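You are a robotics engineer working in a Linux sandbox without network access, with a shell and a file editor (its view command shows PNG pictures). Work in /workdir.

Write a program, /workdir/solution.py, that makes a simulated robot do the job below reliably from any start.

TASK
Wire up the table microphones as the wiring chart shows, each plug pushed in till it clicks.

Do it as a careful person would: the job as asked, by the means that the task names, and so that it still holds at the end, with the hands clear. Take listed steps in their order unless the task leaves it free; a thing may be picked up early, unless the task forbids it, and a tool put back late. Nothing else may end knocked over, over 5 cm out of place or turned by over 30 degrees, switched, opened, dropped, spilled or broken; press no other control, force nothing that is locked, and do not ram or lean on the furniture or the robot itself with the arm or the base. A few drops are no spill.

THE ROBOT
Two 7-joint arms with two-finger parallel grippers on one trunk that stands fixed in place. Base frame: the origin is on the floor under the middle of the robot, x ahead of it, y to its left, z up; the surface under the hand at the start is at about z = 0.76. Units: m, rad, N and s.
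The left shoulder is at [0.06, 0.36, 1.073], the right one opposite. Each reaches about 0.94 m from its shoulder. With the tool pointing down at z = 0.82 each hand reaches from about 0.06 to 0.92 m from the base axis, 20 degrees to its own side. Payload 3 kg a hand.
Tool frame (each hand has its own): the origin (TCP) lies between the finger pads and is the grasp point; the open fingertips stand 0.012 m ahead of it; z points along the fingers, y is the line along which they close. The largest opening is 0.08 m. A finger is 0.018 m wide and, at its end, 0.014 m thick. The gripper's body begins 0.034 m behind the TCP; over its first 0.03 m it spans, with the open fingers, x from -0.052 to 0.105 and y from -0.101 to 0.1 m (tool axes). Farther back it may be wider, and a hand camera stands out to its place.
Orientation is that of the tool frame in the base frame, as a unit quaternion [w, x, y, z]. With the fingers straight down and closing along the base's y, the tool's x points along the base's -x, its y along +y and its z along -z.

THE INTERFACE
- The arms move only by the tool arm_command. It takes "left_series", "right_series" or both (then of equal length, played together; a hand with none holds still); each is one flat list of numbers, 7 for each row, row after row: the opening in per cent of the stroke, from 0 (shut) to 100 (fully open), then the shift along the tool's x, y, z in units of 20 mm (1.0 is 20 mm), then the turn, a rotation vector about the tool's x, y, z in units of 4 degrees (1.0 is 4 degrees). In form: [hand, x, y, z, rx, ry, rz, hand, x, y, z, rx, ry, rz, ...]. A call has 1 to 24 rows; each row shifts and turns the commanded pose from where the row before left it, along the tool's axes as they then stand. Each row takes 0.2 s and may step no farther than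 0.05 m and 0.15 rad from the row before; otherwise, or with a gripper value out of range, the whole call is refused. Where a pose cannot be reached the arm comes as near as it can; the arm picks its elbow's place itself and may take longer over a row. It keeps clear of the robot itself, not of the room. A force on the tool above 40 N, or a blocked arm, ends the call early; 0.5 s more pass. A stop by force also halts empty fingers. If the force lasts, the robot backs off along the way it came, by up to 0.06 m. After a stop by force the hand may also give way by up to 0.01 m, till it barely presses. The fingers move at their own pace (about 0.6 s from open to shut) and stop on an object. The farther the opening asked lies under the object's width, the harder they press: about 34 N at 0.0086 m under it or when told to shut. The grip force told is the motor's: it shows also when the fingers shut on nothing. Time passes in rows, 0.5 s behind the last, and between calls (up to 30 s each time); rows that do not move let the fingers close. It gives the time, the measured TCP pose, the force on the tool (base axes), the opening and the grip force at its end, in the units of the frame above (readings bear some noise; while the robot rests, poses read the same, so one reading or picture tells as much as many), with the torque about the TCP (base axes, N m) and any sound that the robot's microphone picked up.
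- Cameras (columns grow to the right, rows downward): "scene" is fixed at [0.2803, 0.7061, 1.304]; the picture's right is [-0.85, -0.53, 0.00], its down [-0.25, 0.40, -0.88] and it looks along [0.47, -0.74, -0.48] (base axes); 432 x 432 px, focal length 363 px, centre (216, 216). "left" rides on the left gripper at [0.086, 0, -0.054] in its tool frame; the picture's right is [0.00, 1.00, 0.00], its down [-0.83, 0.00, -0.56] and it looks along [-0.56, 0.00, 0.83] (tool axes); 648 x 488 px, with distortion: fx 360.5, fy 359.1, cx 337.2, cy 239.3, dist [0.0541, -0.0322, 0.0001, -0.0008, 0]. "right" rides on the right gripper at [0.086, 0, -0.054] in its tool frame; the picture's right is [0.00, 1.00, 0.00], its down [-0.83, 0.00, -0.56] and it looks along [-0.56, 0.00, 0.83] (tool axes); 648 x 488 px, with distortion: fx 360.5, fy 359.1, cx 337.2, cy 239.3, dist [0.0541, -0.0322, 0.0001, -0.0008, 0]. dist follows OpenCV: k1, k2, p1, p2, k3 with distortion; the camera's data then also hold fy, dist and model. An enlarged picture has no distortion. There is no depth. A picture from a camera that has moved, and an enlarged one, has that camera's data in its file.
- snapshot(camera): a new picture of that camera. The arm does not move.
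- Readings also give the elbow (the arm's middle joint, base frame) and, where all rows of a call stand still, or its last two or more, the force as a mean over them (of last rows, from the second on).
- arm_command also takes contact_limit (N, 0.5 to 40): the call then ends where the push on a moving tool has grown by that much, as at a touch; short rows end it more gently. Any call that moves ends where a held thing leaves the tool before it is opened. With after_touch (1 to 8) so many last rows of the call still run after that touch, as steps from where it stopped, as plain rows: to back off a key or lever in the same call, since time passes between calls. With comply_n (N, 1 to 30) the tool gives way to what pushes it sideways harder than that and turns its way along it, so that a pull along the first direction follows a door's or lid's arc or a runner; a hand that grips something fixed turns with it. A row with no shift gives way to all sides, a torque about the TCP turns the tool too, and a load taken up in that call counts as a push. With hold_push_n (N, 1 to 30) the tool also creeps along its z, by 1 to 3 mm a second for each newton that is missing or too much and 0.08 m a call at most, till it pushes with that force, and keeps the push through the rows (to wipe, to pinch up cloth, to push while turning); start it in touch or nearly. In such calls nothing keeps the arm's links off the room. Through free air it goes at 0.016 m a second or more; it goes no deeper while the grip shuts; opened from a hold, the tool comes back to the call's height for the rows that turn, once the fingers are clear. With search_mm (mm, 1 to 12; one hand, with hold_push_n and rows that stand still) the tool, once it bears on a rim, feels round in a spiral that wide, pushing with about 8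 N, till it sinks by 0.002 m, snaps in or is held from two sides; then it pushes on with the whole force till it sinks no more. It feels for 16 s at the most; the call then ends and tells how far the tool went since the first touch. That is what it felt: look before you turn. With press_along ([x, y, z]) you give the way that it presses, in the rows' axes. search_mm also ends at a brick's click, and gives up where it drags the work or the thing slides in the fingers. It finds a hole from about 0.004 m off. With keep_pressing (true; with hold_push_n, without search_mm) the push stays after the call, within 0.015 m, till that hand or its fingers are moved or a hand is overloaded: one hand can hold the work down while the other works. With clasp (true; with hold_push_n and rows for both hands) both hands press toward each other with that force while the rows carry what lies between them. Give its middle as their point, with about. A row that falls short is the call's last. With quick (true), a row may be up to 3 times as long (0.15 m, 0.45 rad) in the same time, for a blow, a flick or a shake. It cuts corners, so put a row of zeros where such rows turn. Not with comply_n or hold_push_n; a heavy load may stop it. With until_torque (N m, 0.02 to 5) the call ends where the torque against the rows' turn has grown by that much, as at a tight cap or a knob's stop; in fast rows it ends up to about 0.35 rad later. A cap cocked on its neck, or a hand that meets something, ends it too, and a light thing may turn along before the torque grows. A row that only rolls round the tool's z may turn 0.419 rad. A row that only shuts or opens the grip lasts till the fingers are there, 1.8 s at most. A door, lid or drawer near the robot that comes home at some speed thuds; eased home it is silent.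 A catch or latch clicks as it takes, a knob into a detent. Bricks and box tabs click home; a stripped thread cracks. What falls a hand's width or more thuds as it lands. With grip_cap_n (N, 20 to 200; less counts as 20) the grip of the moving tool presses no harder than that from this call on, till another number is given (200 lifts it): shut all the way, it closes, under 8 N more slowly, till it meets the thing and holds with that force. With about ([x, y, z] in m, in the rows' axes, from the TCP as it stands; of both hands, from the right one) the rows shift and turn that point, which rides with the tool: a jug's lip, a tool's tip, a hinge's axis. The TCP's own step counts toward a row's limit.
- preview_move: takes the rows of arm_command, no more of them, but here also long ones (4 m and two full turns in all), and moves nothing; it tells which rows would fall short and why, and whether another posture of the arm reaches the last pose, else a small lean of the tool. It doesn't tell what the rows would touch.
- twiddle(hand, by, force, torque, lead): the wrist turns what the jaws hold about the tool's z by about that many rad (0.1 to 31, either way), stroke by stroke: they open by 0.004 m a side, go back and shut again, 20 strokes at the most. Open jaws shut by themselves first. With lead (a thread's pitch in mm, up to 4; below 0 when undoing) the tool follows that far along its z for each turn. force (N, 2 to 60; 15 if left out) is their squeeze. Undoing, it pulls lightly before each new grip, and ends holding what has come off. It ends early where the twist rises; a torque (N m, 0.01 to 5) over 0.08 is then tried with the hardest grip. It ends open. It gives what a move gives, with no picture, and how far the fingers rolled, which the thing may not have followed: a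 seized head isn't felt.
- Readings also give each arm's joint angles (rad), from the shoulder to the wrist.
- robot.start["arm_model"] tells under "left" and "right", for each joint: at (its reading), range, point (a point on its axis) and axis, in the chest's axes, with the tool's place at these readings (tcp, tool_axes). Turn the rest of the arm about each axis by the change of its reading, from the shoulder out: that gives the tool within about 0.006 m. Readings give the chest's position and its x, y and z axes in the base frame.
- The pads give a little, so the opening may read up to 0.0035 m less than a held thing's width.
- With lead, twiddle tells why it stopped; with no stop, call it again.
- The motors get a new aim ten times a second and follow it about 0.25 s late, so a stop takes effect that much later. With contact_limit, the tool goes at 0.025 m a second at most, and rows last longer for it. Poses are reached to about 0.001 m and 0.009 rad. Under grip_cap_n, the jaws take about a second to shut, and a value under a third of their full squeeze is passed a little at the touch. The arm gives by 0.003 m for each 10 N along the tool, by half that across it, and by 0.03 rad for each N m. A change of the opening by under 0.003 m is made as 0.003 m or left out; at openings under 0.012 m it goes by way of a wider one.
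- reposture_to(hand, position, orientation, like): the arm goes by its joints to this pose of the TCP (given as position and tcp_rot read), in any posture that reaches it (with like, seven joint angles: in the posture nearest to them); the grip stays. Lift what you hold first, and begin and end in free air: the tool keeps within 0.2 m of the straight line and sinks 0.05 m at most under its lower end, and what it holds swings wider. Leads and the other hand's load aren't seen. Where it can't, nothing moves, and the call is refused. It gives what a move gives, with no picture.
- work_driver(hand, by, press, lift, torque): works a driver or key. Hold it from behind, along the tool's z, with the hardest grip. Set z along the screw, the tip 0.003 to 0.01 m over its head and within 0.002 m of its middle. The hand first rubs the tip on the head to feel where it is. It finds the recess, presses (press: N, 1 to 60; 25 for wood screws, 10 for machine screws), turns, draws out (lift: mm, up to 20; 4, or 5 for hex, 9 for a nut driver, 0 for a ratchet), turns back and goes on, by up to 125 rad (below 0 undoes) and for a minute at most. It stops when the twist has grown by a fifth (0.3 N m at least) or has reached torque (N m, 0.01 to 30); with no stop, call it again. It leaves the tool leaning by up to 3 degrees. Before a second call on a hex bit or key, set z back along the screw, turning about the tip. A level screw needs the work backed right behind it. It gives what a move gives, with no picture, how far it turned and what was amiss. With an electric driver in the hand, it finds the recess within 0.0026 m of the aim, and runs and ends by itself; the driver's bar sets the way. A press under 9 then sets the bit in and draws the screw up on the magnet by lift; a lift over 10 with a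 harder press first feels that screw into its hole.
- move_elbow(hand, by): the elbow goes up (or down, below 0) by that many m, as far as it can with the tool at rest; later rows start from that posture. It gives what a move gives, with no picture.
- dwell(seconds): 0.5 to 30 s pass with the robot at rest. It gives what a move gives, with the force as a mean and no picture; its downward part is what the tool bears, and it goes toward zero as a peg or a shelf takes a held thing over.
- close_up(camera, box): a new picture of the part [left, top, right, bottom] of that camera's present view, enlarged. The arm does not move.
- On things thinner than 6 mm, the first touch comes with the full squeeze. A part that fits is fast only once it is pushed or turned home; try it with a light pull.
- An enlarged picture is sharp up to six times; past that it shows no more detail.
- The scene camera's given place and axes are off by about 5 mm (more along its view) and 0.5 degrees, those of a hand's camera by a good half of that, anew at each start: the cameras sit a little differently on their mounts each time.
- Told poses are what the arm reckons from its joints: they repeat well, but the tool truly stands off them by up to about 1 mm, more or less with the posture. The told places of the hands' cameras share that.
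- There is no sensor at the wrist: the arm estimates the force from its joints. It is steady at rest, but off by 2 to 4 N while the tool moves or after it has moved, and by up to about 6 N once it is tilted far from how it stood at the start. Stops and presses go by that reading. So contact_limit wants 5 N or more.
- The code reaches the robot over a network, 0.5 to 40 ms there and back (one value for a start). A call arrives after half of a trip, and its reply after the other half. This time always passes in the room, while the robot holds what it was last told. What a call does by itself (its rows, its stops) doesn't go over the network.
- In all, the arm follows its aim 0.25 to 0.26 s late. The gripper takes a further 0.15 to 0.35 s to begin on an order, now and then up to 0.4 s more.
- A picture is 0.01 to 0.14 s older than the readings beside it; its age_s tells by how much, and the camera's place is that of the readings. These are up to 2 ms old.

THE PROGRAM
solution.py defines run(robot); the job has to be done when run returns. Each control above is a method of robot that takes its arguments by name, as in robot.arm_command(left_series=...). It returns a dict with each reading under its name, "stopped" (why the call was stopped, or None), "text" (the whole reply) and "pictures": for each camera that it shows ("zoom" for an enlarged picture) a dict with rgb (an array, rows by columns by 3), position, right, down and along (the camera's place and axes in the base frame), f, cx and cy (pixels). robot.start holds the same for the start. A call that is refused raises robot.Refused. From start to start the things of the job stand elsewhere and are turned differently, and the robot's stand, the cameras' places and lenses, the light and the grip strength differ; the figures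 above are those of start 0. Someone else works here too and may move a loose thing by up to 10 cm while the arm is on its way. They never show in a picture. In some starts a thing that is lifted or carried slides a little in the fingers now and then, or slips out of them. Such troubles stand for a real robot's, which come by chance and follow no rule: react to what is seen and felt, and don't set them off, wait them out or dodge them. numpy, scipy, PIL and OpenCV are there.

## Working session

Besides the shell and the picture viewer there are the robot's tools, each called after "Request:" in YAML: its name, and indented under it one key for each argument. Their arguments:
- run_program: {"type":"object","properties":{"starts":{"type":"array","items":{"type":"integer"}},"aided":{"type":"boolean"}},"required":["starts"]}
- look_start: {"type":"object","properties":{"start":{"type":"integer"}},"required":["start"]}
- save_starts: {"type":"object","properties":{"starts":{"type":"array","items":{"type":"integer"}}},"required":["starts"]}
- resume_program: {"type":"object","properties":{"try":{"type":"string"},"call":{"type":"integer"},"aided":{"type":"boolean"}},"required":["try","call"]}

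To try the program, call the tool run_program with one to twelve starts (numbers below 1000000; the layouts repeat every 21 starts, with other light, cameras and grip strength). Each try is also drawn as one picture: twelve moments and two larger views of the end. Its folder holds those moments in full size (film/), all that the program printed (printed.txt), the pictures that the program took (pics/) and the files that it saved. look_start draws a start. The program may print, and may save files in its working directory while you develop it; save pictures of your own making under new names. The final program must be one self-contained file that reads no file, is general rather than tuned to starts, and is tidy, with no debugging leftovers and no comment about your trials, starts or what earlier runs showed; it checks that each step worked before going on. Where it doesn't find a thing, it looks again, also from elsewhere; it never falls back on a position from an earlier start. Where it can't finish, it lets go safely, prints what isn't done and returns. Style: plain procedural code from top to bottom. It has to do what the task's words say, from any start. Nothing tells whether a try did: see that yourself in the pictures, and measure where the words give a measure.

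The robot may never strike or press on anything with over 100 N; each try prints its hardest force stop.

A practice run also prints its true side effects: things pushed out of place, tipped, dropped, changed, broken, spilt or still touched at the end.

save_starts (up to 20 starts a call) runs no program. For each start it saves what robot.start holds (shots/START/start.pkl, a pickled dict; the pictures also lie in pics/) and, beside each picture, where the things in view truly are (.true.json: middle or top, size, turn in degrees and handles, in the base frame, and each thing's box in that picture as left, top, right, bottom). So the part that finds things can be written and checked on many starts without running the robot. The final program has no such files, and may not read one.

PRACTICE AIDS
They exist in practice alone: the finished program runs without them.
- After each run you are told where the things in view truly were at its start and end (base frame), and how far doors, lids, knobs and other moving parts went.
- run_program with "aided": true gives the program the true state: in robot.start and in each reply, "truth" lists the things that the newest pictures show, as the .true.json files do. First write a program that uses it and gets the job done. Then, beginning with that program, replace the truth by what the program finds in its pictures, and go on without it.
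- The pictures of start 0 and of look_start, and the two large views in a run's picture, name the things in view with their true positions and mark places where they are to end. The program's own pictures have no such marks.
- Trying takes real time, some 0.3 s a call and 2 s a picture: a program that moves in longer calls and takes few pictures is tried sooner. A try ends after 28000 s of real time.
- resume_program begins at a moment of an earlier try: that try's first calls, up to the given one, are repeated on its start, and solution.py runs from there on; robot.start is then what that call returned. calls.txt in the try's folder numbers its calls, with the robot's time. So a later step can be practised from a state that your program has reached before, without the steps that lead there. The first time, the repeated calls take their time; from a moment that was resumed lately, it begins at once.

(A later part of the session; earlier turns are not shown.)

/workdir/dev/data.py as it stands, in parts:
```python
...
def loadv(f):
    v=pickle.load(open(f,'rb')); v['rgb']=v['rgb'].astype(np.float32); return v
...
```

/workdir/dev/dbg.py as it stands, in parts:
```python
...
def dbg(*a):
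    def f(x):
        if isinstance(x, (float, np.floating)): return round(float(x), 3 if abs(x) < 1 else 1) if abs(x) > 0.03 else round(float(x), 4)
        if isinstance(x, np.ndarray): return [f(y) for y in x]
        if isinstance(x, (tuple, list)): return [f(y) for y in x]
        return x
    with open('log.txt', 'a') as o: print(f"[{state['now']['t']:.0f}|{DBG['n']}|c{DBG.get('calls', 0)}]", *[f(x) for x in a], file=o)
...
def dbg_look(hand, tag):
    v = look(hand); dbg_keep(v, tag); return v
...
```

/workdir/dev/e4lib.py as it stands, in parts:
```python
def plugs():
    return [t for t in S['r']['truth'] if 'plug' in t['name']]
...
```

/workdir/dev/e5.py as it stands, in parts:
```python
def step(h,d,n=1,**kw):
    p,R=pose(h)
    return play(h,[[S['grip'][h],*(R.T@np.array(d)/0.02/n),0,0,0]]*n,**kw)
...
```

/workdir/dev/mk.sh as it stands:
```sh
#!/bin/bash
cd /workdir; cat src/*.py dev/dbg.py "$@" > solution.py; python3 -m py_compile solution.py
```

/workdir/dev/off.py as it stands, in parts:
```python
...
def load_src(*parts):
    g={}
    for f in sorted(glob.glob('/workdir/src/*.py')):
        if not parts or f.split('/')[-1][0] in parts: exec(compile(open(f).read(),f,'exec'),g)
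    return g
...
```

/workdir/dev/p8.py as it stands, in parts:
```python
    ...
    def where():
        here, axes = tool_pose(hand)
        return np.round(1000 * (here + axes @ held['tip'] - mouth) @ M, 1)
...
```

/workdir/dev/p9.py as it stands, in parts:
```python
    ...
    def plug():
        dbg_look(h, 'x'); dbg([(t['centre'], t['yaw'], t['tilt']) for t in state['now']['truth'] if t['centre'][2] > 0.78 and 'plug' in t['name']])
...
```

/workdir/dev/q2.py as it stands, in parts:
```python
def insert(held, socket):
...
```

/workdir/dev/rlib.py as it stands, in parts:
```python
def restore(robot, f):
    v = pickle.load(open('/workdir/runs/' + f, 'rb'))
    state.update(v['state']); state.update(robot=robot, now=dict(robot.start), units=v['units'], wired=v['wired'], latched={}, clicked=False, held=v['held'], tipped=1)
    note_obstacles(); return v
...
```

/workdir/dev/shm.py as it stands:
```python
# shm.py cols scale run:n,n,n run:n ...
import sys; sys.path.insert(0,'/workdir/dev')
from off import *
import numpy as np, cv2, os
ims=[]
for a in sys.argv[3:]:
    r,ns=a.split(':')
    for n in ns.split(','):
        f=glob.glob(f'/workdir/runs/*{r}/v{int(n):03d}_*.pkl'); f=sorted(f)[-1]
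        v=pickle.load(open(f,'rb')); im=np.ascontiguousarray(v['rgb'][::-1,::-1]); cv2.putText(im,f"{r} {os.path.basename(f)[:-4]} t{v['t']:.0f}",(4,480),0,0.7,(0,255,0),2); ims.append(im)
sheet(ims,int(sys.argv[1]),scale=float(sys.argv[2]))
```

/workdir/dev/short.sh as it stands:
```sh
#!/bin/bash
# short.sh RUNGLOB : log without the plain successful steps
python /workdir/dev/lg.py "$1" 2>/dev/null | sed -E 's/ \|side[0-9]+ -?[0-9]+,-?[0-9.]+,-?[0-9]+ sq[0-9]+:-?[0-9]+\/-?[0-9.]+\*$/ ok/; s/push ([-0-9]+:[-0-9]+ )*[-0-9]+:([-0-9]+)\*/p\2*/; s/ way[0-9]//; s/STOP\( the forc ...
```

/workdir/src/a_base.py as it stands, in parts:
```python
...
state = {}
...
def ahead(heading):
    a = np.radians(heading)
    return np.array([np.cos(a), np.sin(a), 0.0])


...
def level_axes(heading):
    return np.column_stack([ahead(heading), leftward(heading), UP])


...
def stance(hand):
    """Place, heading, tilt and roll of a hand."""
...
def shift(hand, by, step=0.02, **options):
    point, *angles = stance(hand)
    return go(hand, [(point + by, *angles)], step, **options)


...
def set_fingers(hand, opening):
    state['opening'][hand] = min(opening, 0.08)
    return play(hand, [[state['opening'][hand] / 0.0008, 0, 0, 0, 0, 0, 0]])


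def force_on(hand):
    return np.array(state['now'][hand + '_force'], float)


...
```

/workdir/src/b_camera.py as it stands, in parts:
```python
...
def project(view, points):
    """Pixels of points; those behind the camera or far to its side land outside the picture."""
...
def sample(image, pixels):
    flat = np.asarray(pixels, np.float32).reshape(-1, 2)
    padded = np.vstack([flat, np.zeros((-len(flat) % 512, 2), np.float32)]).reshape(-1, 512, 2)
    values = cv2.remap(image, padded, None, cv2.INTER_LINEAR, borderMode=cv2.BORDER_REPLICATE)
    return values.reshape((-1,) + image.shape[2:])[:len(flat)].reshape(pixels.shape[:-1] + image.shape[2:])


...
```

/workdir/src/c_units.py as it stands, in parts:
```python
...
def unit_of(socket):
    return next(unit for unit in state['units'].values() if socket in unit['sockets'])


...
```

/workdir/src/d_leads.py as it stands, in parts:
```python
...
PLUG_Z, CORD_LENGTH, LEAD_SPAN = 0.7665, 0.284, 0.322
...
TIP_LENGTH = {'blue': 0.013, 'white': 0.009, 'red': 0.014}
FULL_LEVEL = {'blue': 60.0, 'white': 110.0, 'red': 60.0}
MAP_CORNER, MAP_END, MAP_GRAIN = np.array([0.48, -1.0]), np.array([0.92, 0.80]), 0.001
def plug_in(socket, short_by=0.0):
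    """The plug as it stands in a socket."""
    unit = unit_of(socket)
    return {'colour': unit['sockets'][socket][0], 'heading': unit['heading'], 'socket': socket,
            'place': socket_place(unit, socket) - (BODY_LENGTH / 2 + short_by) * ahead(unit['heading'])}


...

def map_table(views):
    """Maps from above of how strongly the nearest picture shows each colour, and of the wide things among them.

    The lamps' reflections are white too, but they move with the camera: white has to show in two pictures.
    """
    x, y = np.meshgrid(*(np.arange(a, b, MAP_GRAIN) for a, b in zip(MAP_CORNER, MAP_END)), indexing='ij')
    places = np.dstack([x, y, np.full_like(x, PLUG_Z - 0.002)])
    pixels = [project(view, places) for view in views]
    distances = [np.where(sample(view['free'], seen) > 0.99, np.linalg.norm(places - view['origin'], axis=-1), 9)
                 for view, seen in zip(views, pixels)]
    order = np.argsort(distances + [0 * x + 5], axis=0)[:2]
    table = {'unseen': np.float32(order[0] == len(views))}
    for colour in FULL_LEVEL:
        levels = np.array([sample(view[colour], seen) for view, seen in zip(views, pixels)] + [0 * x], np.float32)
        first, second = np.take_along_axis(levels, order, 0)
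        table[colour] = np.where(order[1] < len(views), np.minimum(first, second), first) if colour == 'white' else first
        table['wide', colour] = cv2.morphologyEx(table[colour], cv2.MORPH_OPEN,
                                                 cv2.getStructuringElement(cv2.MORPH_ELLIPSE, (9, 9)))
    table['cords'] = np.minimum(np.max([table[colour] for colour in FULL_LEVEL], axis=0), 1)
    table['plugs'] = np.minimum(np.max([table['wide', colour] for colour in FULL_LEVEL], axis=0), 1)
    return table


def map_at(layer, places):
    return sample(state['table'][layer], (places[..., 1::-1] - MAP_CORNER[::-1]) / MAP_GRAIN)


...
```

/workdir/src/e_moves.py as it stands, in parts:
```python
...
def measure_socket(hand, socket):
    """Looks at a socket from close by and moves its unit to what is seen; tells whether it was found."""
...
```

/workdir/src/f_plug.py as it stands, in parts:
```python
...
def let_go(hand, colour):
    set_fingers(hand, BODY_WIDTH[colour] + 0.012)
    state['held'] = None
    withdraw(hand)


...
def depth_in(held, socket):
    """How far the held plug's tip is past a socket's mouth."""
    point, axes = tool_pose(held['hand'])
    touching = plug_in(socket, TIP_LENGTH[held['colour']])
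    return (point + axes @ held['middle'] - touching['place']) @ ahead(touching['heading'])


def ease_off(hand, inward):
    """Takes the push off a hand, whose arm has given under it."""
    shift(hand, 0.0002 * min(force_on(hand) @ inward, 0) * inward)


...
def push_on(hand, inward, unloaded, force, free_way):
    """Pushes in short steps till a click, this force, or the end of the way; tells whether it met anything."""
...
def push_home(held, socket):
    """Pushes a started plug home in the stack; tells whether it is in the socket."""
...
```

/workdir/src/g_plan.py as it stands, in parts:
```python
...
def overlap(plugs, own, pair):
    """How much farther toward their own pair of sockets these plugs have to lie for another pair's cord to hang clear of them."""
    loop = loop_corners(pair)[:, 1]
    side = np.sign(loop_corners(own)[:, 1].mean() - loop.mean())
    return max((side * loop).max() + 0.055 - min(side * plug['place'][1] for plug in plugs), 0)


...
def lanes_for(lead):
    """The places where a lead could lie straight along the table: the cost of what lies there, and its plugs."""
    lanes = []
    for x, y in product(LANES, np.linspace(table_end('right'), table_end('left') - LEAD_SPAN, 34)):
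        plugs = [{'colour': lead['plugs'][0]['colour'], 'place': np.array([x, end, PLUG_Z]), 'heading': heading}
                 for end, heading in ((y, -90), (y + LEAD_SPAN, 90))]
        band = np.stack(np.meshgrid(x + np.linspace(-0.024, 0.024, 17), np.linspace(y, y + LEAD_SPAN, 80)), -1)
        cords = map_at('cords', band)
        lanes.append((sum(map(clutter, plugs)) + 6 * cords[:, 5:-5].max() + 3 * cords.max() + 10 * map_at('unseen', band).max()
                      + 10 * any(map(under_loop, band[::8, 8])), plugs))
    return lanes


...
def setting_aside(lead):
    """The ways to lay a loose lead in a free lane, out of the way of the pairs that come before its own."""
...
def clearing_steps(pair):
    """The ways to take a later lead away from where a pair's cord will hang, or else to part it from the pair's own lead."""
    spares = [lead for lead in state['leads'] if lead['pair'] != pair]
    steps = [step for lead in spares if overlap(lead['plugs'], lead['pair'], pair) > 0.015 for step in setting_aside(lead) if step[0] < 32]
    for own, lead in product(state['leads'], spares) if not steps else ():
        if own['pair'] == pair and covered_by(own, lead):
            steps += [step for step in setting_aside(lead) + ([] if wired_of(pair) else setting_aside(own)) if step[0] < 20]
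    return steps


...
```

View /workdir/v/a.png

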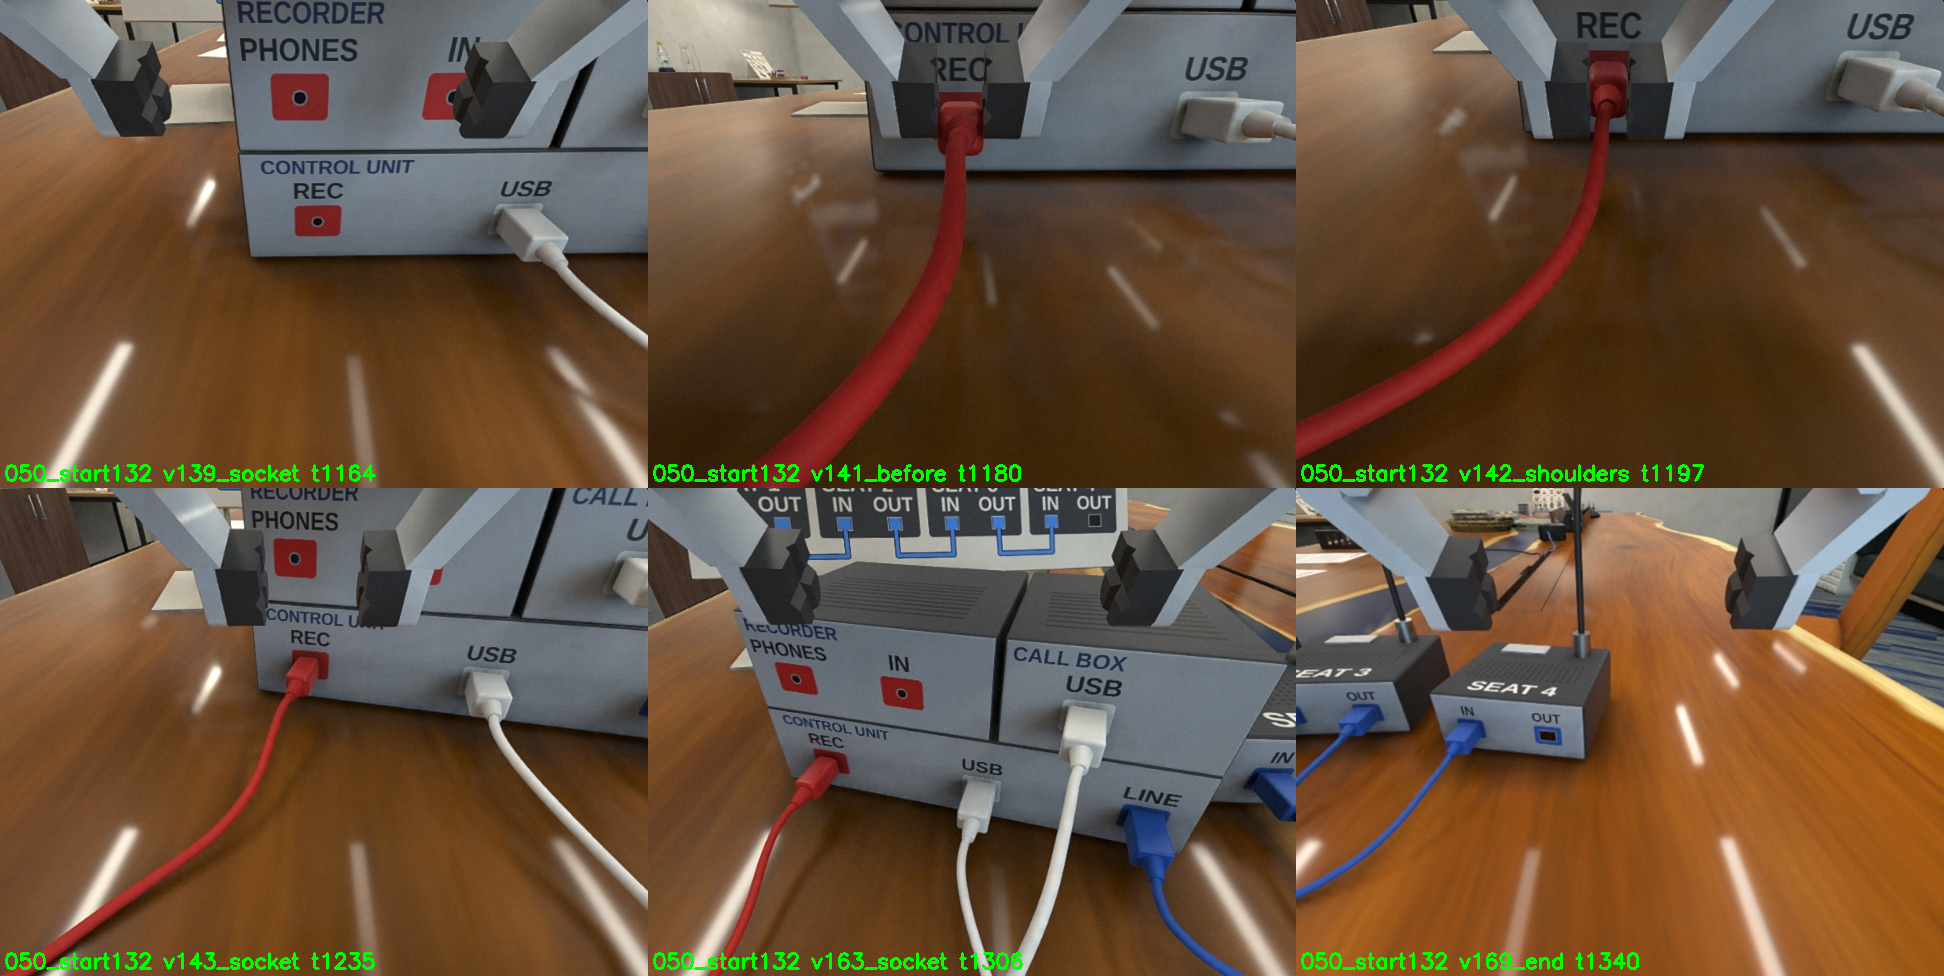

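```bash
cd /workdir; dev/short.sh '050_start136' 170 2>/dev/null | head -60; cat dev/rlib.py; cat dev/t_sim.py | head -120
```

```text
== 050_start136
[21|7|c16] CLEAR hoist white c7 .63,.04,-92 L20 > .62,.18,-90
[60|11|c38] CLEAR hoist red c20 .67,.38,100 L10t > .60,.44,90
[98|15|c59] CLEAR hoist red c16 .60,.11,-90 L20 > .66,.15,-90
[135|19|c81] hoist blue c19 .77,-.14,-77 R10r > .60,.08,90
[293|38|c181] CLEAR hoist blue c8 .68,-.08,83 R20 > .61,-.32,90
[335|44|c207] S2 IN R20 c10 @.66,-.41,-98 t6.1 |side48 -1,-0.6,-1 |side49 f0.41 10,2.9,1*
[415|54|c267] rake c9 R .64,-.02 > .72,-.09
[441|59|c281] S1 OUT R20 c3 @.77,-.02,23 t6.9 |side63 -1,0.4,-0 STOP45 ok
[517|69|c344] CLEAR hoist blue c7 .61,-.65,-93 R20 > .60,-.84,-90
[558|75|c370] hoist blue c8 .71,-.54,-97 R10r > .67,-.68,-90 w15.4
[798|81|c396] S2 OUT R10 c3 @.68,-.34,94 |sock 4,3,-2 t8.0 |side85 0,0.7,0
[862|90|c444] S3 IN R20 c0 @.68,-.45,-88 t7.1 |side94 -0,-0.4,-0 STOP44*
[920|99|c489] S3 OUT R20 c2 @.60,-.51,87 |sock 5,1,-1 t8.2 |side103 -1,-0.7,-1 |side104 11,-0.1,-0 STOP40*
[1059|116|c602] CLEAR hoist red c17 .70,.48,78 L20 > .66,.50,90
[1095|120|c624] CLEAR hoist red c19 .66,.50,86 L20 > .66,.50,90
[1131|124|c646] CLEAR hoist red c19 .66,.50,88 L20 > .67,.50,90
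[1166|128|c666] CLEAR hoist red c17 .68,.50,87 L20 > .66,.50,90
[1203|132|c688] CLEAR hoist red c19 .66,.51,88 L20 > .67,.50,90
[1239|136|c710] CLEAR hoist red c17 .68,.51,88 L20 > .66,.50,90
[1272|140|c729] CLEAR hoist red c19 .66,.51,88 L20 > .66,.50,90
[1309|144|c751] CLEAR hoist red c20 .66,.51,88 L20 > .66,.50,90
[1344|148|c773] hoist white c9 .62,.52,90 L20 > .60,.05,-90
[1462|164|c858] hoist red c6 .66,.50,88 L20 > .60,.08,-90
[1507|168|c883] REC L30 c2 @.60,.41,87 t-3.1 t4.3 p14*
[1548|174|c919] recorder IN L20 c0 @.59,.08,-80 t7.2 p10* |END []

def restore(robot, f):
    v = pickle.load(open('/workdir/runs/' + f, 'rb'))
    state.update(v['state']); state.update(robot=robot, now=dict(robot.start), units=v['units'], wired=v['wired'], latched={}, clicked=False, held=v['held'], tipped=1)
    note_obstacles(); return v
def show(tag, hand='right'):
    print(tag, np.round(stance(hand)[0], 3), np.round(stance(hand)[1:], 1), 'q', np.round(state['now'][hand + '_joint angles'], 2), 'elbow', np.round(state['now'][hand + '_elbow'], 2))
def plugs_true(colour):
    call('snapshot', camera='scene')
    return [[*map(int, np.round(1000 * np.array(t["centre"]))), round(t['yaw'] + 90), t["foot_top_z"]] for t in state['now']['truth'] if 'plug' in t['name'] and colour in t['name']]
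def near_true(hand, colour, place):
    v = dbg_look(hand, 'x')
    c = [t for t in state['now']['truth'] if 'plug' in t['name'] and colour in t['name'] and np.linalg.norm(np.array(t['centre']) - place) < 0.06]
    return [(t['centre'], t['foot_top_z'], t['yaw'], t['tilt']) for t in c]
# t_sim.py layouts : the whole plan on a rough model of the leads (chains), no robot
import sys; sys.path.insert(0,'/workdir/dev')
from data import *
g=load_src(); S=g['state']; g['dbg']=g['dbg_step']=lambda *a:None
COL={'blue':(60,120,255),'white':(255,255,255),'red':(255,60,60)}
N=34; SEG=0.322/(N-1)
def chain(l):
    a,b=l['plugs']; c=l['cord']
    if np.linalg.norm(c[0]-a['place'][:2])>np.linalg.norm(c[-1]-a['place'][:2]): c=c[::-1]
    P=np.vstack([a['place'][:2],c,b['place'][:2]]); d=np.r_[0,np.cumsum(np.linalg.norm(np.diff(P,axis=0),axis=1))]
    s=np.linspace(0,d[-1],N); return {'colour':a['colour'],'P':np.c_[np.interp(s,d,P[:,0]),np.interp(s,d,P[:,1])],'sock':[None,None]}
def pull(ch,i,to):
    P=ch['P']; a=P[i].copy()
    for s in np.linspace(0,1,60):
        P[i]=a+s*(to-a)
        for rng,d in ((range(i+1,N),-1),(range(i-1,-1,-1),1)):
            for k in rng:
                if (k==0 and ch['sock'][0]) or (k==N-1 and ch['sock'][1]): break
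                v=P[k]-P[k+d]; P[k]=P[k+d]+v*min(1,SEG/np.linalg.norm(v))
def lead(ch):
    P=ch['P']; pl=[]
    for e,(i,j) in enumerate(((0,4),(-1,-5))):
        pl.append(g['plug_in'](ch['sock'][e]) if ch['sock'][e] else {'colour':ch['colour'],'place':np.r_[P[i],g['PLUG_Z']],'heading':g['heading_of'](P[i]-P[j])}); pl[-1]['id']=(ch,e)
    if ch['sock'][1]: pl=pl[::-1]
    s=np.linspace(2.4,N-3.4,57); return {'plugs':tuple(pl),'cord':np.c_[np.interp(s,range(N),P[:,0]),np.interp(s,range(N),P[:,1])],'margin':10,'cost':10}
def scan(hands,aside=0):
    sh=tuple(np.round((g['MAP_END']-g['MAP_CORNER'])/0.001).astype(int)); T={k:np.zeros(sh,np.float32) for k in ('cords','plugs','unseen','blue','white','red')}
    q=lambda p:tuple(int(v) for v in ((p[:2]-g['MAP_CORNER'])/0.001)[::-1])
    for ch in W:
        l=lead(ch); cv2.polylines(T['cords'],[np.array([q(p) for p in l['cord']])],False,1,4)
        for c in COL: cv2.polylines(T[c],[np.array([q(p) for p in ch['P']])],False,float(c==ch['colour']),5)
        for p in l['plugs']:
            for k in ('cords','plugs'): cv2.line(T[k],q(p['place']-.006*g['ahead'](p['heading'])),q(p['place']+.006*g['ahead'](p['heading'])),1,15)
    y=g['MAP_CORNER'][1]+0.001*np.arange(sh[1]); S['seen']=(-0.22 if 'right' not in hands else -9, 0.22 if 'left' not in hands else 9)
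    T['unseen'][:,(y<S['seen'][0])|(y>S['seen'][1])]=1; S['table']=T; S['working']=list(hands)[0]
def find(colour,socket=None,limit=0):
    L=[lead(ch) for ch in W if ch['colour']==colour and [s for s in ch['sock'] if s] in ([],[socket])]
    L=[l for l in L if all(S['seen'][0]<p['place'][1]<S['seen'][1] for p in l['plugs'])]
    return sorted(L,key=lambda l:('socket' not in l['plugs'][0],-l['cord'].sum(1).mean()))
def move_plug(plug,hand,grip,moved):
    ch,e=plug['id']; W.sort(key=lambda c:c is ch); pull(ch,e*(N-1),np.minimum(plug['place'][:2],[moved['place'][0],9])); pull(ch,e*(N-1),moved['place'][:2]); out.append(f"m{ch['colour'][0]}{hand[0].upper()}{'t' if grip.turn else ''}{'r' if grip.roll else ''}{cost[0]:.0f}")
def move_lead(hand,grip,plugs,moved):
    ch,e=plugs[0]['id']; W.sort(key=lambda c:c is ch); P=np.linspace(moved[0]['place'][:2],moved[1]['place'][:2],N); ch['P']=P[::-1].copy() if e else P
    out.append(f"h{ch['colour'][0]}{hand[0].upper()}{'t' if grip.turn else ''}{'r' if grip.roll else ''}{cost[0]:.0f}")
def rake(hand,a,b):
    S['failed'].append((a,None)); u=(b-a)[:2]/np.linalg.norm(b-a); spot=a[:2]+0.016*u
    ch=min(W,key=lambda ch:np.linalg.norm(ch['P']-spot,axis=1).min()); i=np.linalg.norm(ch['P']-spot,axis=1).argmin()
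    w=np.clip(1.05-5*SEG*np.abs(np.arange(N)-i),0,1)
    for e in (0,1):
        if ch['sock'][e]: w[e*(N-1)]=0
    ch['P']+=0.8*w[:,None]*(b[:2]-spot); out.append(f"k{ch['colour'][0]}{cost[0]:.0f}")
def plug_up(plug,other,socket,hand,grip):
    if len(S['wired']) in (0,2,8): ims.append(draw(str(LAY)))
    ch,e=plug['id']; h=g['plug_in'](socket); u=g['ahead'](h['heading'])[:2]; i=e*(N-1); d=1-2*e
    pull(ch,i,h['place'][:2]-0.05*u); pull(ch,i+5*d,h['place'][:2]-0.06*u)
    for k in range(5): ch['P'][i+k*d]=h['place'][:2]-SEG*k*u
    ch['sock'][e]=socket; S['wired'].append(socket); g['note_obstacles'](); out.append(f"[{hand[0].upper()}{cost[0]:.0f}]")
    if all(ch['sock']):
        a,b,t=g['loop_corners'](ch['sock'])[:,:2]; s=np.linspace(0,1,N)[:,None]; ch['P']=a+(b-a)*(1-np.cos(np.pi*s))/2+(t-(a+b)/2)*np.sin(np.pi*s)
cost=[0]; tc=g['take_cheapest']
def take(steps): cost[0]=min(s[0] for s in steps); return tc(steps)
g.update(scan_table=scan,find_leads=find,half_seen_leads=lambda *a:[],move_plug=move_plug,move_lead=move_lead,rake=rake,plug_up=plug_up,take_cheapest=take)
def draw(label):
    mid=np.mean([u['place'][1] for u in S['units'].values()]); px=lambda p:(int((mid+.82-p[1])/0.003),int((0.88-p[0])/0.003))
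    im=np.zeros((120,535,3),np.uint8); cv2.rectangle(im,px([1,mid+.8]),px([.548,mid-.76]),(40,40,40),-1)
    for u in S['units'].values():
        a=[u['place']+k*u['size'][1]/2*g['leftward'](u['heading'])+d*u['size'][0]*g['ahead'](u['heading']) for k,d in ((-1,0),(1,0),(1,1),(-1,1))]
        cv2.fillConvexPoly(im,np.array([px(p) for p in a]),(110,110,110))
    for ch in W:
        cv2.polylines(im,[np.array([px(p) for p in ch['P']])],False,COL[ch['colour']],1,cv2.LINE_AA)
        for p in lead(ch)['plugs']: cv2.line(im,px(p['place']-.011*g['ahead'](p['heading'])),px(p['place']+.015*g['ahead'](p['heading'])),COL[ch['colour']],3)
    cv2.putText(im,label,(4,16),0,0.5,(0,255,0),1); return im
ims=[]
for s in map(int,sys.argv[1].split(',')):
    LAY=s; units=layout(g,s)[1]; W=[chain(l) for l in pickle.load(open(f'/workdir/dev/cache/leads{s}.pkl','rb'))]
    if len(W)<6: continue
    for u in units.values(): u['first place']=u['place']
    S.update(units=units,wired=[],failed=[],working='left',snags=0); g['note_obstacles'](); out=[]; t0=time.time()
    for k,pair in enumerate(g['CHART']):
        g['wire'](pair); out.append('|')
    print(s,len(S['wired']),' '.join(out),round(time.time()-t0),flush=True)
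sheet(ims,3,out=sys.argv[2] if len(sys.argv)>2 else '/workdir/v/a.png')
```

```bash
cd /workdir; cp -r src old/src8; python3 - <<'E'
import re
p='src/d_leads.py'; s=open(p).read()
a=s.index('def map_table(views):'); b=s.index('def map_at(')
s=s[:a]+'''def map_strip(views, places):
    """Whether each place is unseen, and how strongly the nearest picture shows each colour there.

    The lamps' reflections are white too, but they move with the camera: white has to show in two pictures.
    """
    pixels, blank = [project(view, places) for view in views], np.zeros(places.shape[:2])
    distances = [np.where(sample(view['free'], seen) > 0.99, np.linalg.norm(places - view['origin'], axis=-1), 9)
                 for view, seen in zip(views, pixels)]
    order = np.argsort(distances + [blank + 5], axis=0)[:2]
    layers = [order[0] == len(views)]
    for colour in FULL_LEVEL:
        levels = np.array([sample(view[colour], seen) for view, seen in zip(views, pixels)] + [blank])
        first, second = np.take_along_axis(levels, order, 0)
        layers.append(np.where(order[1] < len(views), np.minimum(first, second), first) if colour == 'white' else first)
    return np.float32(layers)


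def map_table(views):
    """Maps from above of each colour, of the wide things of each colour, and of all cords and plugs."""
    x, y = np.meshgrid(*(np.arange(a, b, MAP_GRAIN) for a, b in zip(MAP_CORNER, MAP_END)), indexing='ij')
    strips = np.array_split(np.dstack([x, y, np.full_like(x, PLUG_Z - 0.002)]), 30, axis=1)
    table = dict(zip(['unseen', *FULL_LEVEL], np.concatenate([map_strip(views, strip) for strip in strips], axis=2)))
    for colour in FULL_LEVEL:
        table['wide', colour] = cv2.morphologyEx(table[colour], cv2.MORPH_OPEN,
                                                 cv2.getStructuringElement(cv2.MORPH_ELLIPSE, (9, 9)))
    table['cords'] = np.minimum(np.max([table[colour] for colour in FULL_LEVEL], axis=0), 1)
    table['plugs'] = np.minimum(np.max([table['wide', colour] for colour in FULL_LEVEL], axis=0), 1)
    return table


'''+s[b:]
open(p,'w').write(s)

p='src/g_plan.py'; s=open(p).read()
s=s.replace('''        band = np.stack(np.meshgrid(x + np.linspace(-0.024, 0.024, 17), np.linspace(y, y + LEAD_SPAN, 80)), -1)
''','''        if cdist(*([plug['place'] for plug in two] for two in (plugs, lead['plugs']))).min(1).max() < 0.025:
            continue
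        band = np.stack(np.meshgrid(x + np.linspace(-0.024, 0.024, 17), np.linspace(y, y + LEAD_SPAN, 80)), -1)
''')
s=s.replace('''    """The places where a lead could lie straight along the table: the cost of what lies there, and its plugs."""''','''    """The other places where a lead could lie straight along the table: the cost of what lies there, and its plugs."""''')
s=s.replace('''    spares = [lead for lead in state['leads'] if lead['pair'] != pair]
    steps = [step for lead in spares if overlap(lead['plugs'], lead['pair'], pair) > 0.015 for step in setting_aside(lead) if step[0] < 32]
''','''    spares, steps = [lead for lead in state['leads'] if lead['pair'] != pair], []
    for lead in spares:
        amiss = overlap(lead['plugs'], lead['pair'], pair)
        steps += [step for step in (setting_aside(lead) if amiss > 0.015 else ())
                  if step[0] < 32 and (step[1] is rake or overlap(step[-1], lead['pair'], pair) < amiss - 0.014)]
''')
open(p,'w').write(s)
E
cat dev/off.py | head -40; cat dev/maps2.py
```

```text
import sys,glob,pickle,time
def load_src(*parts):
    g={}
    for f in sorted(glob.glob('/workdir/src/*.py')):
        if not parts or f.split('/')[-1][0] in parts: exec(compile(open(f).read(),f,'exec'),g)
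    return g
def L(run,name): return pickle.load(open(f'/workdir/runs/{run}/{name}.pkl','rb'))
def sheet(ims,cols,out='/workdir/v/a.png',scale=1):
    import numpy as np,cv2
    ims=[cv2.cvtColor(i,cv2.COLOR_GRAY2RGB) if i.ndim==2 else i for i in ims]
    h=max(i.shape[0] for i in ims); w=max(i.shape[1] for i in ims)
    M=np.zeros((h*((len(ims)+cols-1)//cols),w*cols,3),np.uint8)
    for k,i in enumerate(ims): M[k//cols*h:k//cols*h+i.shape[0],k%cols*w:k%cols*w+i.shape[1]]=i
    if scale!=1: M=cv2.resize(M,None,fx=scale,fy=scale,interpolation=cv2.INTER_AREA if scale<1 else cv2.INTER_CUBIC)
    cv2.imwrite(out,M[:,:,::-1])
def views_of(g,run,names):
    out=[]
    for n in names:
        p=L(run,n); hand='left' if 'left' in n else 'right'
        g['state'].setdefault('mount',{h:g['CAMERA_MOUNT'] for h in ('left','right')})
        g['state']['now']=p['now']; v=g['make_view'](hand,p); v['name']=n; v['truth']=p['now'].get('truth'); v['told']=p['position']; out.append(v)
    return out
# maps2.py cols scale RUN:n,n RUN:n ... : top views of scans from several runs on one sheet
import sys,re; sys.path.insert(0,'/workdir/dev')
from data import *
g=load_src('a','b','c','d'); ims=[]
for a in sys.argv[3:]:
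    r,ns=a.split(':'); fs={int(f.split('/')[-1][1:4]):f for f in glob.glob(glob.glob(f'/workdir/runs/{r}')[0]+'/v*.pkl')}
    for n in map(int,ns.split(',')):
        V=[]; k=n
        while k in fs and fs[k].endswith('_over.pkl') and len(V)<5:
            v=loadv(fs[k]); k-=1
            if V and v['hand' if 'hand' in v else 't']!=V[0]['hand' if 'hand' in v else 't'] and 'hand' in v: break
            V.append(v)
        y0=0.78 if np.mean([v['origin'][1] for v in V])>0 else 0.17
        x,y=np.meshgrid(np.arange(0.87,0.52,-0.001),np.arange(y0,y0-1.03,-0.001),indexing='ij'); P=np.dstack([x,y,0*x+0.765])
        best=np.full(x.shape,9.0); im=np.zeros(x.shape+(3,),np.uint8)
        for v in V:
            px=g['project'](v,P); d=np.where(g['sample'](g['clear_of_fingers'](v),px)>.99,np.linalg.norm(P-v['origin'],axis=-1),9); m=d<best
            im[m]=g['sample'](v['rgb'],px)[m]; best=np.minimum(best,d)
        cv2.putText(im,f"{r.split('start')[-1]} v{n} t{V[0]['t']:.0f}",(4,22),0,0.8,(0,255,0),2); ims.append(im)
sheet(ims,int(sys.argv[1]),scale=float(sys.argv[2]))
```

```bash
cd /workdir; cat > dev/r20.py <<'E'

def run(robot):
    v = restore(robot, '050_start132/v141_before.pkl'); state['snags'] = 0
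    held, socket = state['held'], 'control REC'
    hand, inward = held['hand'], ahead(unit_of(socket)['heading'])
    dbg('depth', 1000 * depth_in(held, socket))
    dbg_look(hand, 'a')
    push_on(hand, inward, force_on(hand) @ inward, 32, TIP_LENGTH[held['colour']] + 0.004 - depth_in(held, socket))
    dbg('F', force_on(hand) @ level_axes(unit_of(socket)['heading']), state['now']['left_ft_torque'])
    dbg_look(hand, 'b')
    ease_off(hand, inward)
    let_go(hand, 'red')
    measure_socket(hand, 'recorder PHONES')
E
dev/mk.sh dev/rlib.py dev/r20.py; python3 - <<'E'
import sys,time,resource; sys.path.insert(0,'/workdir/dev')
from data import *
g=load_src(); g['dbg']=lambda *a:None
V=[loadv(f) for f in sorted(glob.glob('/workdir/runs/050_start132/v*_over.pkl'))[:4]]
g['state'].update(units=V[0]['units'],wired=[])
V=[g['mark_colours'](v) for v in V]
t=time.process_time(); T=g['map_table'](V); print(time.process_time()-t, resource.getrusage(0).ru_maxrss/1e3, T['unseen'].mean(), T['blue'].dtype, T['blue'].flags['C_CONTIGUOUS'])
E
```

```text
0.38030431100000006 203.068 0.58952636 float32 True
```

Request:
resume_program:
  try: "050_start132"
  call: 744

```text
start 132: the program ran to its end; ended at 1195 s after 15 calls; force stops 9, the hardest at 41 N; side effects: none; picture: runs/051_start132/film.png
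truly, at the start (base frame, m): red audio lead middle [0.62, 0.067, 0.763]; red audio plug middle [0.597, 0.231, 0.766], turned 7.0 degrees; red audio plug middle [0.644, -0.096, 0.766], turned -172.0 degrees; white usb lead middle [0.636, 0.179, 0.765]; white usb plug middle [0.666, 0.339, 0.766], turned -19.0 degrees; white usb plug middle [0.635, 0.018, 0.766], turned -178.0 degrees; blue network lead middle [0.644, 0.251, 0.763]; blue network plug middle [0.608, 0.411, 0.766], turned 9.0 degrees; blue network plug middle [0.68, 0.09, 0.766], turned -169.0 degrees; blue network lead middle [0.669, -0.216, 0.763]; blue network plug middle [0.696, -0.053, 0.766], turned -11.0 degrees; blue network plug middle [0.647, -0.379, 0.766], turned 174.0 degrees; blue network lead middle [0.622, -0.334, 0.763]; blue network plug middle [0.65, -0.172, 0.766], turned -10.0 degrees; blue network plug middle [0.595, -0.496, 0.766], turned 170.0 degrees; blue network lead middle [0.724, -0.331, 0.763]
truly, at the end (base frame, m): red audio lead middle [0.627, 0.412, 0.767]; red audio plug middle [0.598, 0.564, 0.766], turned -9.0 degrees; red audio plug middle [0.742, 0.333, 0.783], turned -89.0 degrees; white usb lead middle [0.659, 0.21, 0.803]; white usb plug middle [0.744, 0.238, 0.784], turned -89.0 degrees; white usb plug middle [0.744, 0.193, 0.84], turned -93.0 degrees; blue network lead middle [0.686, 0.089, 0.775]; blue network plug middle [0.782, 0.074, 0.784], turned -91.0 degrees; blue network plug middle [0.747, 0.153, 0.784], turned -89.0 degrees; blue network lead middle [0.693, -0.037, 0.773]; blue network plug middle [0.783, 0.01, 0.785], turned -92.0 degrees; blue network plug middle [0.777, -0.094, 0.784], turned -85.0 degrees; blue network lead middle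 [0.68, -0.344, 0.773]; blue network plug middle [0.78, -0.312, 0.784], turned -89.0 degrees; blue network plug middle [0.754, -0.406, 0.784], turned -98.0 degrees; blue network lead middle [0.69, -0.2, 0.773]
```

```bash
cd /workdir; cat runs/051_start132/log.txt | cut -c1-200; python3 dev/shm.py 3 1.0 051_start132:1,2,3
```

```text
[1185|0|c0] depth 4.0
[1186|1|c2]      push 0.0 6.9 False
[1186|1|c3]      push 1.6 8.2 False
[1187|1|c4]      push 2.1 10.8 False
[1188|1|c5]      push 2.9 14.6 False
[1189|1|c6]      push 3.7 18.1 False
[1189|1|c7]      push 3.9 23.0 False
[1190|1|c8]      push 7.3 17.8 False
[1191|1|c9]      push 9.2 20.1 False
[1191|1|c9] F [-19.2, 2.2, 5.4] [0.05, -0.09, 0.05]
[1195|3|c15]   socket recorder PHONES left moved [5.1, 1.9] turned -1.0
```

View /workdir/v/a.png

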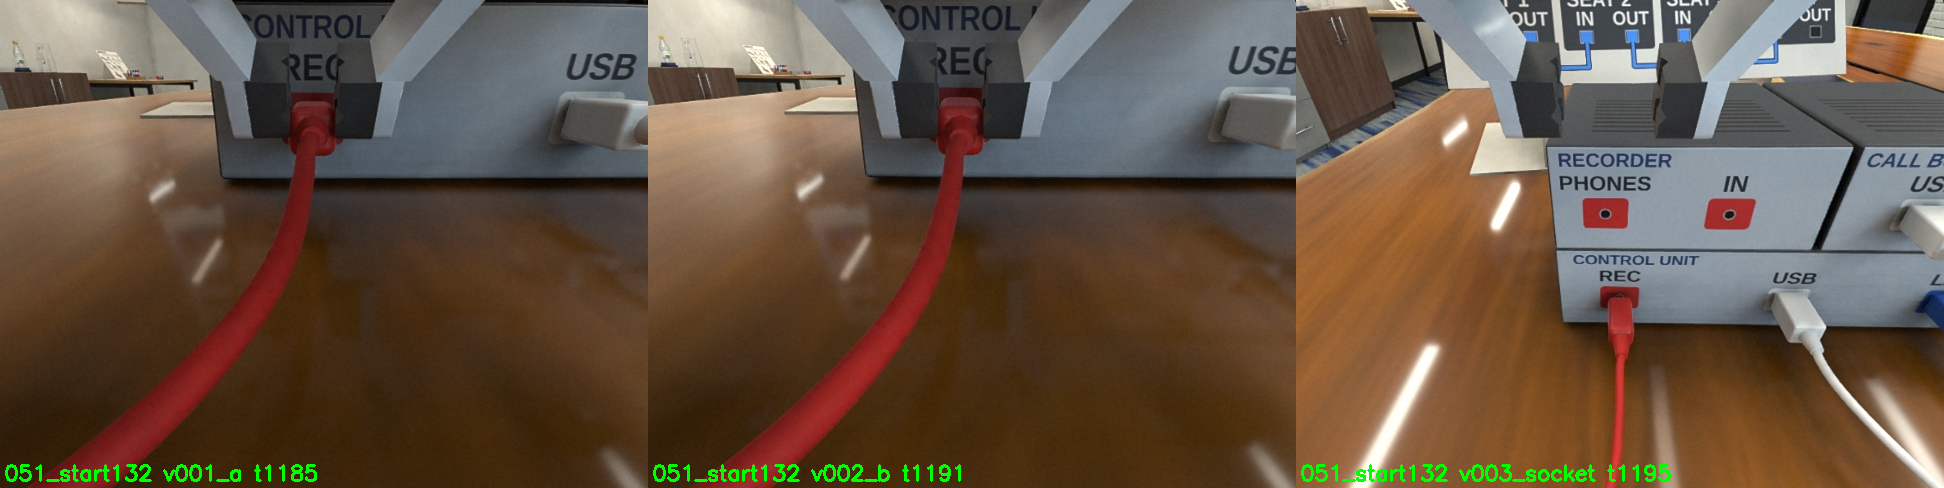

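```bash
cd /workdir; cat >> dev/rlib.py <<'E'
def tp(tag, hand, socket):
    v = dbg_look(hand, tag); home = plug_in(socket); c = home['colour']
    ts = [t for t in state['now']['truth'] if 'plug' in t['name'] and c in t['name'] and np.linalg.norm(np.array(t['centre']) - home['place']) < 0.04]
    rack = [t for t in state['now']['truth'] if 'control' in t['name'] or 'rack' in t['name']]
    if tag == 'first': print(ts, rack)
    dbg(tag, [(np.round(1000 * (np.array(t['centre']) - home['place']) @ level_axes(home['heading']), 1), 'yaw', t['yaw'] + 90 - home['heading'], 'tilt', t['tilt'], t['foot_top_z']) for t in ts],
        'F', np.round(force_on(hand) @ level_axes(home['heading']), 1), 'hand', np.round(1000 * (stance(hand)[0] - home['place']) @ level_axes(home['heading']), 1), np.round(stance(hand)[1:], 1), state['clicked'])
E
cat > dev/r20.py <<'E'

def run(robot):
    v = restore(robot, '050_start132/v141_before.pkl'); state['snags'] = 0
    held, socket = state['held'], 'control REC'
    hand, inward = held['hand'], ahead(unit_of(socket)['heading'])
    tp('first', hand, socket)
    shift(hand, -0.012 * inward, 0.003)
    tp('out', hand, socket)
    for k in range(9):
        shift(hand, (0.008 if k == 0 else 0.002) * inward, 0.002)
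        tp('in', hand, socket)
        if state['clicked']: break
    ease_off(hand, inward)
    tp('eased', hand, socket)
    set_fingers(hand, 0.02)
    tp('free', hand, socket)
E
dev/mk.sh dev/rlib.py dev/r20.py
```

```text
(no output)
```

Request:
resume_program:
  try: "050_start132"
  call: 744
  aided: true

```text
start 132: the program ran to its end; ended at 1196 s after 25 calls; force stops 0; side effects: none; picture: runs/052_start132/film.png
truly, at the start (base frame, m): red audio lead middle [0.62, 0.067, 0.763]; red audio plug middle [0.597, 0.231, 0.766], turned 7.0 degrees; red audio plug middle [0.644, -0.096, 0.766], turned -172.0 degrees; white usb lead middle [0.636, 0.179, 0.765]; white usb plug middle [0.666, 0.339, 0.766], turned -19.0 degrees; white usb plug middle [0.635, 0.018, 0.766], turned -178.0 degrees; blue network lead middle [0.644, 0.251, 0.763]; blue network plug middle [0.608, 0.411, 0.766], turned 9.0 degrees; blue network plug middle [0.68, 0.09, 0.766], turned -169.0 degrees; blue network lead middle [0.669, -0.216, 0.763]; blue network plug middle [0.696, -0.053, 0.766], turned -11.0 degrees; blue network plug middle [0.647, -0.379, 0.766], turned 174.0 degrees; blue network lead middle [0.622, -0.334, 0.763]; blue network plug middle [0.65, -0.172, 0.766], turned -10.0 degrees; blue network plug middle [0.595, -0.496, 0.766], turned 170.0 degrees; blue network lead middle [0.724, -0.331, 0.763]
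truly, at the end (base frame, m): red audio lead middle [0.625, 0.412, 0.768]; red audio plug middle [0.598, 0.564, 0.766], turned -9.0 degrees; red audio plug middle [0.739, 0.331, 0.784], turned -89.0 degrees; white usb lead middle [0.657, 0.207, 0.803]; white usb plug middle [0.742, 0.236, 0.784], turned -88.0 degrees; blue network lead middle [0.686, 0.087, 0.774]; blue network plug middle [0.782, 0.074, 0.784], turned -91.0 degrees; blue network lead middle [0.693, -0.037, 0.773]; blue network plug middle [0.783, 0.01, 0.785], turned -92.0 degrees; blue network plug middle [0.777, -0.094, 0.784], turned -85.0 degrees; blue network lead middle [0.68, -0.344, 0.773]; blue network plug middle [0.78, -0.312, 0.784], turned -89.0 degrees; blue network plug middle [0.754, -0.406, 0.784], turned -98.0 degrees; blue network lead middle [0.69, -0.2, 0.773]; blue network plug middle [0.78, -0.157, 0.784], turned -90.0 degrees; blue network plug middle [0.776, -0.25, 0.784], turned -84.0 degrees
[{'name': 'red audio plug', 'centre': [0.733, 0.331, 0.784], 'size': [0.013, 0.013, 0.05], 'yaw': -89.0, 'tilt': 90, 'foot_top_z': [0.777, 0.791]}] []
```

```bash
cd /workdir; d=$(ls -d runs/* | tail -1); cat $d/log.txt | cut -c1-230; cut -c1-1500 $d/printed.txt
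```

```text
[1185|1|c1] first [[[-5.7, 0.3, 0.0], 'yaw', -0.0271, 'tilt', 90, [0.777, 0.791]]] F [0.9, 0.8, -0.6] hand [-20.8, 0.4, 12.4] [1.1, 30.0, -0.0] False
[1187|2|c3] out [[[-17.7, 0.5, -1.0], 'yaw', -0.0271, 'tilt', 90, [0.777, 0.79]]] F [0.7, 0.8, -0.3] hand [-33.3, 0.2, 11.7] [1.1, 29.9, 0.1] False
[1188|3|c5] in [[[-10.7, 0.4, -1.0], 'yaw', -0.0271, 'tilt', 90, [0.776, 0.79]]] F [-2.5, 0.6, 0.1] hand [-25.7, -0.0, 11.3] [1.1, 29.9, 0.1] False
[1189|4|c7] in [[[-8.7, 0.4, 0.0], 'yaw', -0.0271, 'tilt', 91, [0.777, 0.791]]] F [-3.5, 0.6, 1.5] hand [-23.7, 0.2, 11.8] [1.1, 30.0, -0.0] False
[1190|5|c9] in [[[-7.7, 0.4, 0.0], 'yaw', -0.0271, 'tilt', 90, [0.777, 0.791]]] F [-5.8, -0.5, 1.0] hand [-22.7, 0.3, 11.8] [1.1, 29.9, -0.0] False
[1190|6|c11] in [[[-5.7, 0.3, 0.0], 'yaw', -0.0271, 'tilt', 90, [0.777, 0.79]]] F [-8.5, 0.3, 1.6] hand [-21.8, 0.1, 11.9] [1.1, 29.8, -0.0] False
[1191|7|c13] in [[[-3.7, 0.3, 0.0], 'yaw', -0.0271, 'tilt', 90, [0.777, 0.791]]] F [-8.9, -0.1, 1.7] hand [-19.2, 0.2, 12.0] [1.1, 29.8, -0.0] False
[1192|8|c15] in [[[-2.7, 0.3, 0.0], 'yaw', -0.0271, 'tilt', 90, [0.777, 0.791]]] F [-12.1, -0.4, 2.7] hand [-18.4, 0.1, 11.9] [0.9, 29.7, -0.0] False
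[1193|9|c17] in [[[-1.7, 0.3, 0.0], 'yaw', -0.0271, 'tilt', 90, [0.777, 0.791]]] F [-16.5, -0.6, 5.2] hand [-17.7, 0.1, 12.0] [0.9, 29.7, -0.0] False
[1193|10|c19] in [[[-1.7, 0.3, 0.0], 'yaw', -0.0271, 'tilt', 91, [0.777, 0.791]]] F [-18.5, -0.3, 5.5] hand [-16.7, 0.3, 12.1] [0.9, 29.7, -0.0] False
[1194|11|c21] in [[[0.3, 0.2, 0.0], 'yaw', -0.0271, 'tilt', 90, [0.777, 0.791]]] F [-19.5, -0.5, 4.3] hand [-15.5, 0.2, 12.0] [0.9, 29.5, -0.0] False
[1195|12|c23] eased [[[0.3, 0.2, 0.0], 'yaw', -0.0271, 'tilt', 91, [0.777, 0.791]]] F [-7.4, -0.6, 2.2] hand [-15.4, 0.1, 11.8] [0.9, 29.8, -0.0] False
[1196|13|c25] free [[[0.3, 0.2, 0.0], 'yaw', -0.0271, 'tilt', 91, [0.777, 0.791]]] F [-3.0, 0.1, 0.7] hand [-15.4, 0.2, 11.7] [1.1, 29.9, 0.1] False
[{'name': 'red audio plug', 'centre': [0.733, 0.331, 0.784], 'size': [0.013, 0.013, 0.05], 'yaw': -89.0, 'tilt': 90, 'foot_top_z': [0.777, 0.791]}] []
```

```bash
cd /workdir; cat >> dev/rlib.py <<'E'
def rel(tag, hand, socket, ref='white'):
    v = dbg_look(hand, tag); home = plug_in(socket); c = home['colour']
    T = state['now']['truth']
    ts = [t for t in T if 'plug' in t['name'] and c in t['name'] and np.linalg.norm(np.array(t['centre']) - home['place']) < 0.06]
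    rs = [t for t in T if 'plug' in t['name'] and ref in t['name'] and abs(t['centre'][2] - 0.784) < 0.004]
    dbg(tag, [(t['centre'], t['yaw'], t['tilt']) for t in ts + rs], [1000 * (np.array(t['centre']) - r['centre']) @ ahead(r['yaw'] + 90) for t in ts for r in rs], state['clicked'])
E
cat > dev/r20.py <<'E'

_tap = tap
def tap(hand, inward):
    rel('pre', hand, 'control REC'); _tap(hand, inward); print(state['now']['text']); rel('post', hand, 'control REC')
def run(robot):
    v = restore(robot, '050_start132/v141_before.pkl'); state['snags'] = 0
    held, socket = state['held'], 'control REC'
    hand, inward = held['hand'], ahead(unit_of(socket)['heading'])
    push_home(held, socket)
    rel('end', hand, socket)
E
dev/mk.sh dev/rlib.py dev/r20.py
```

```text
(no output)
```

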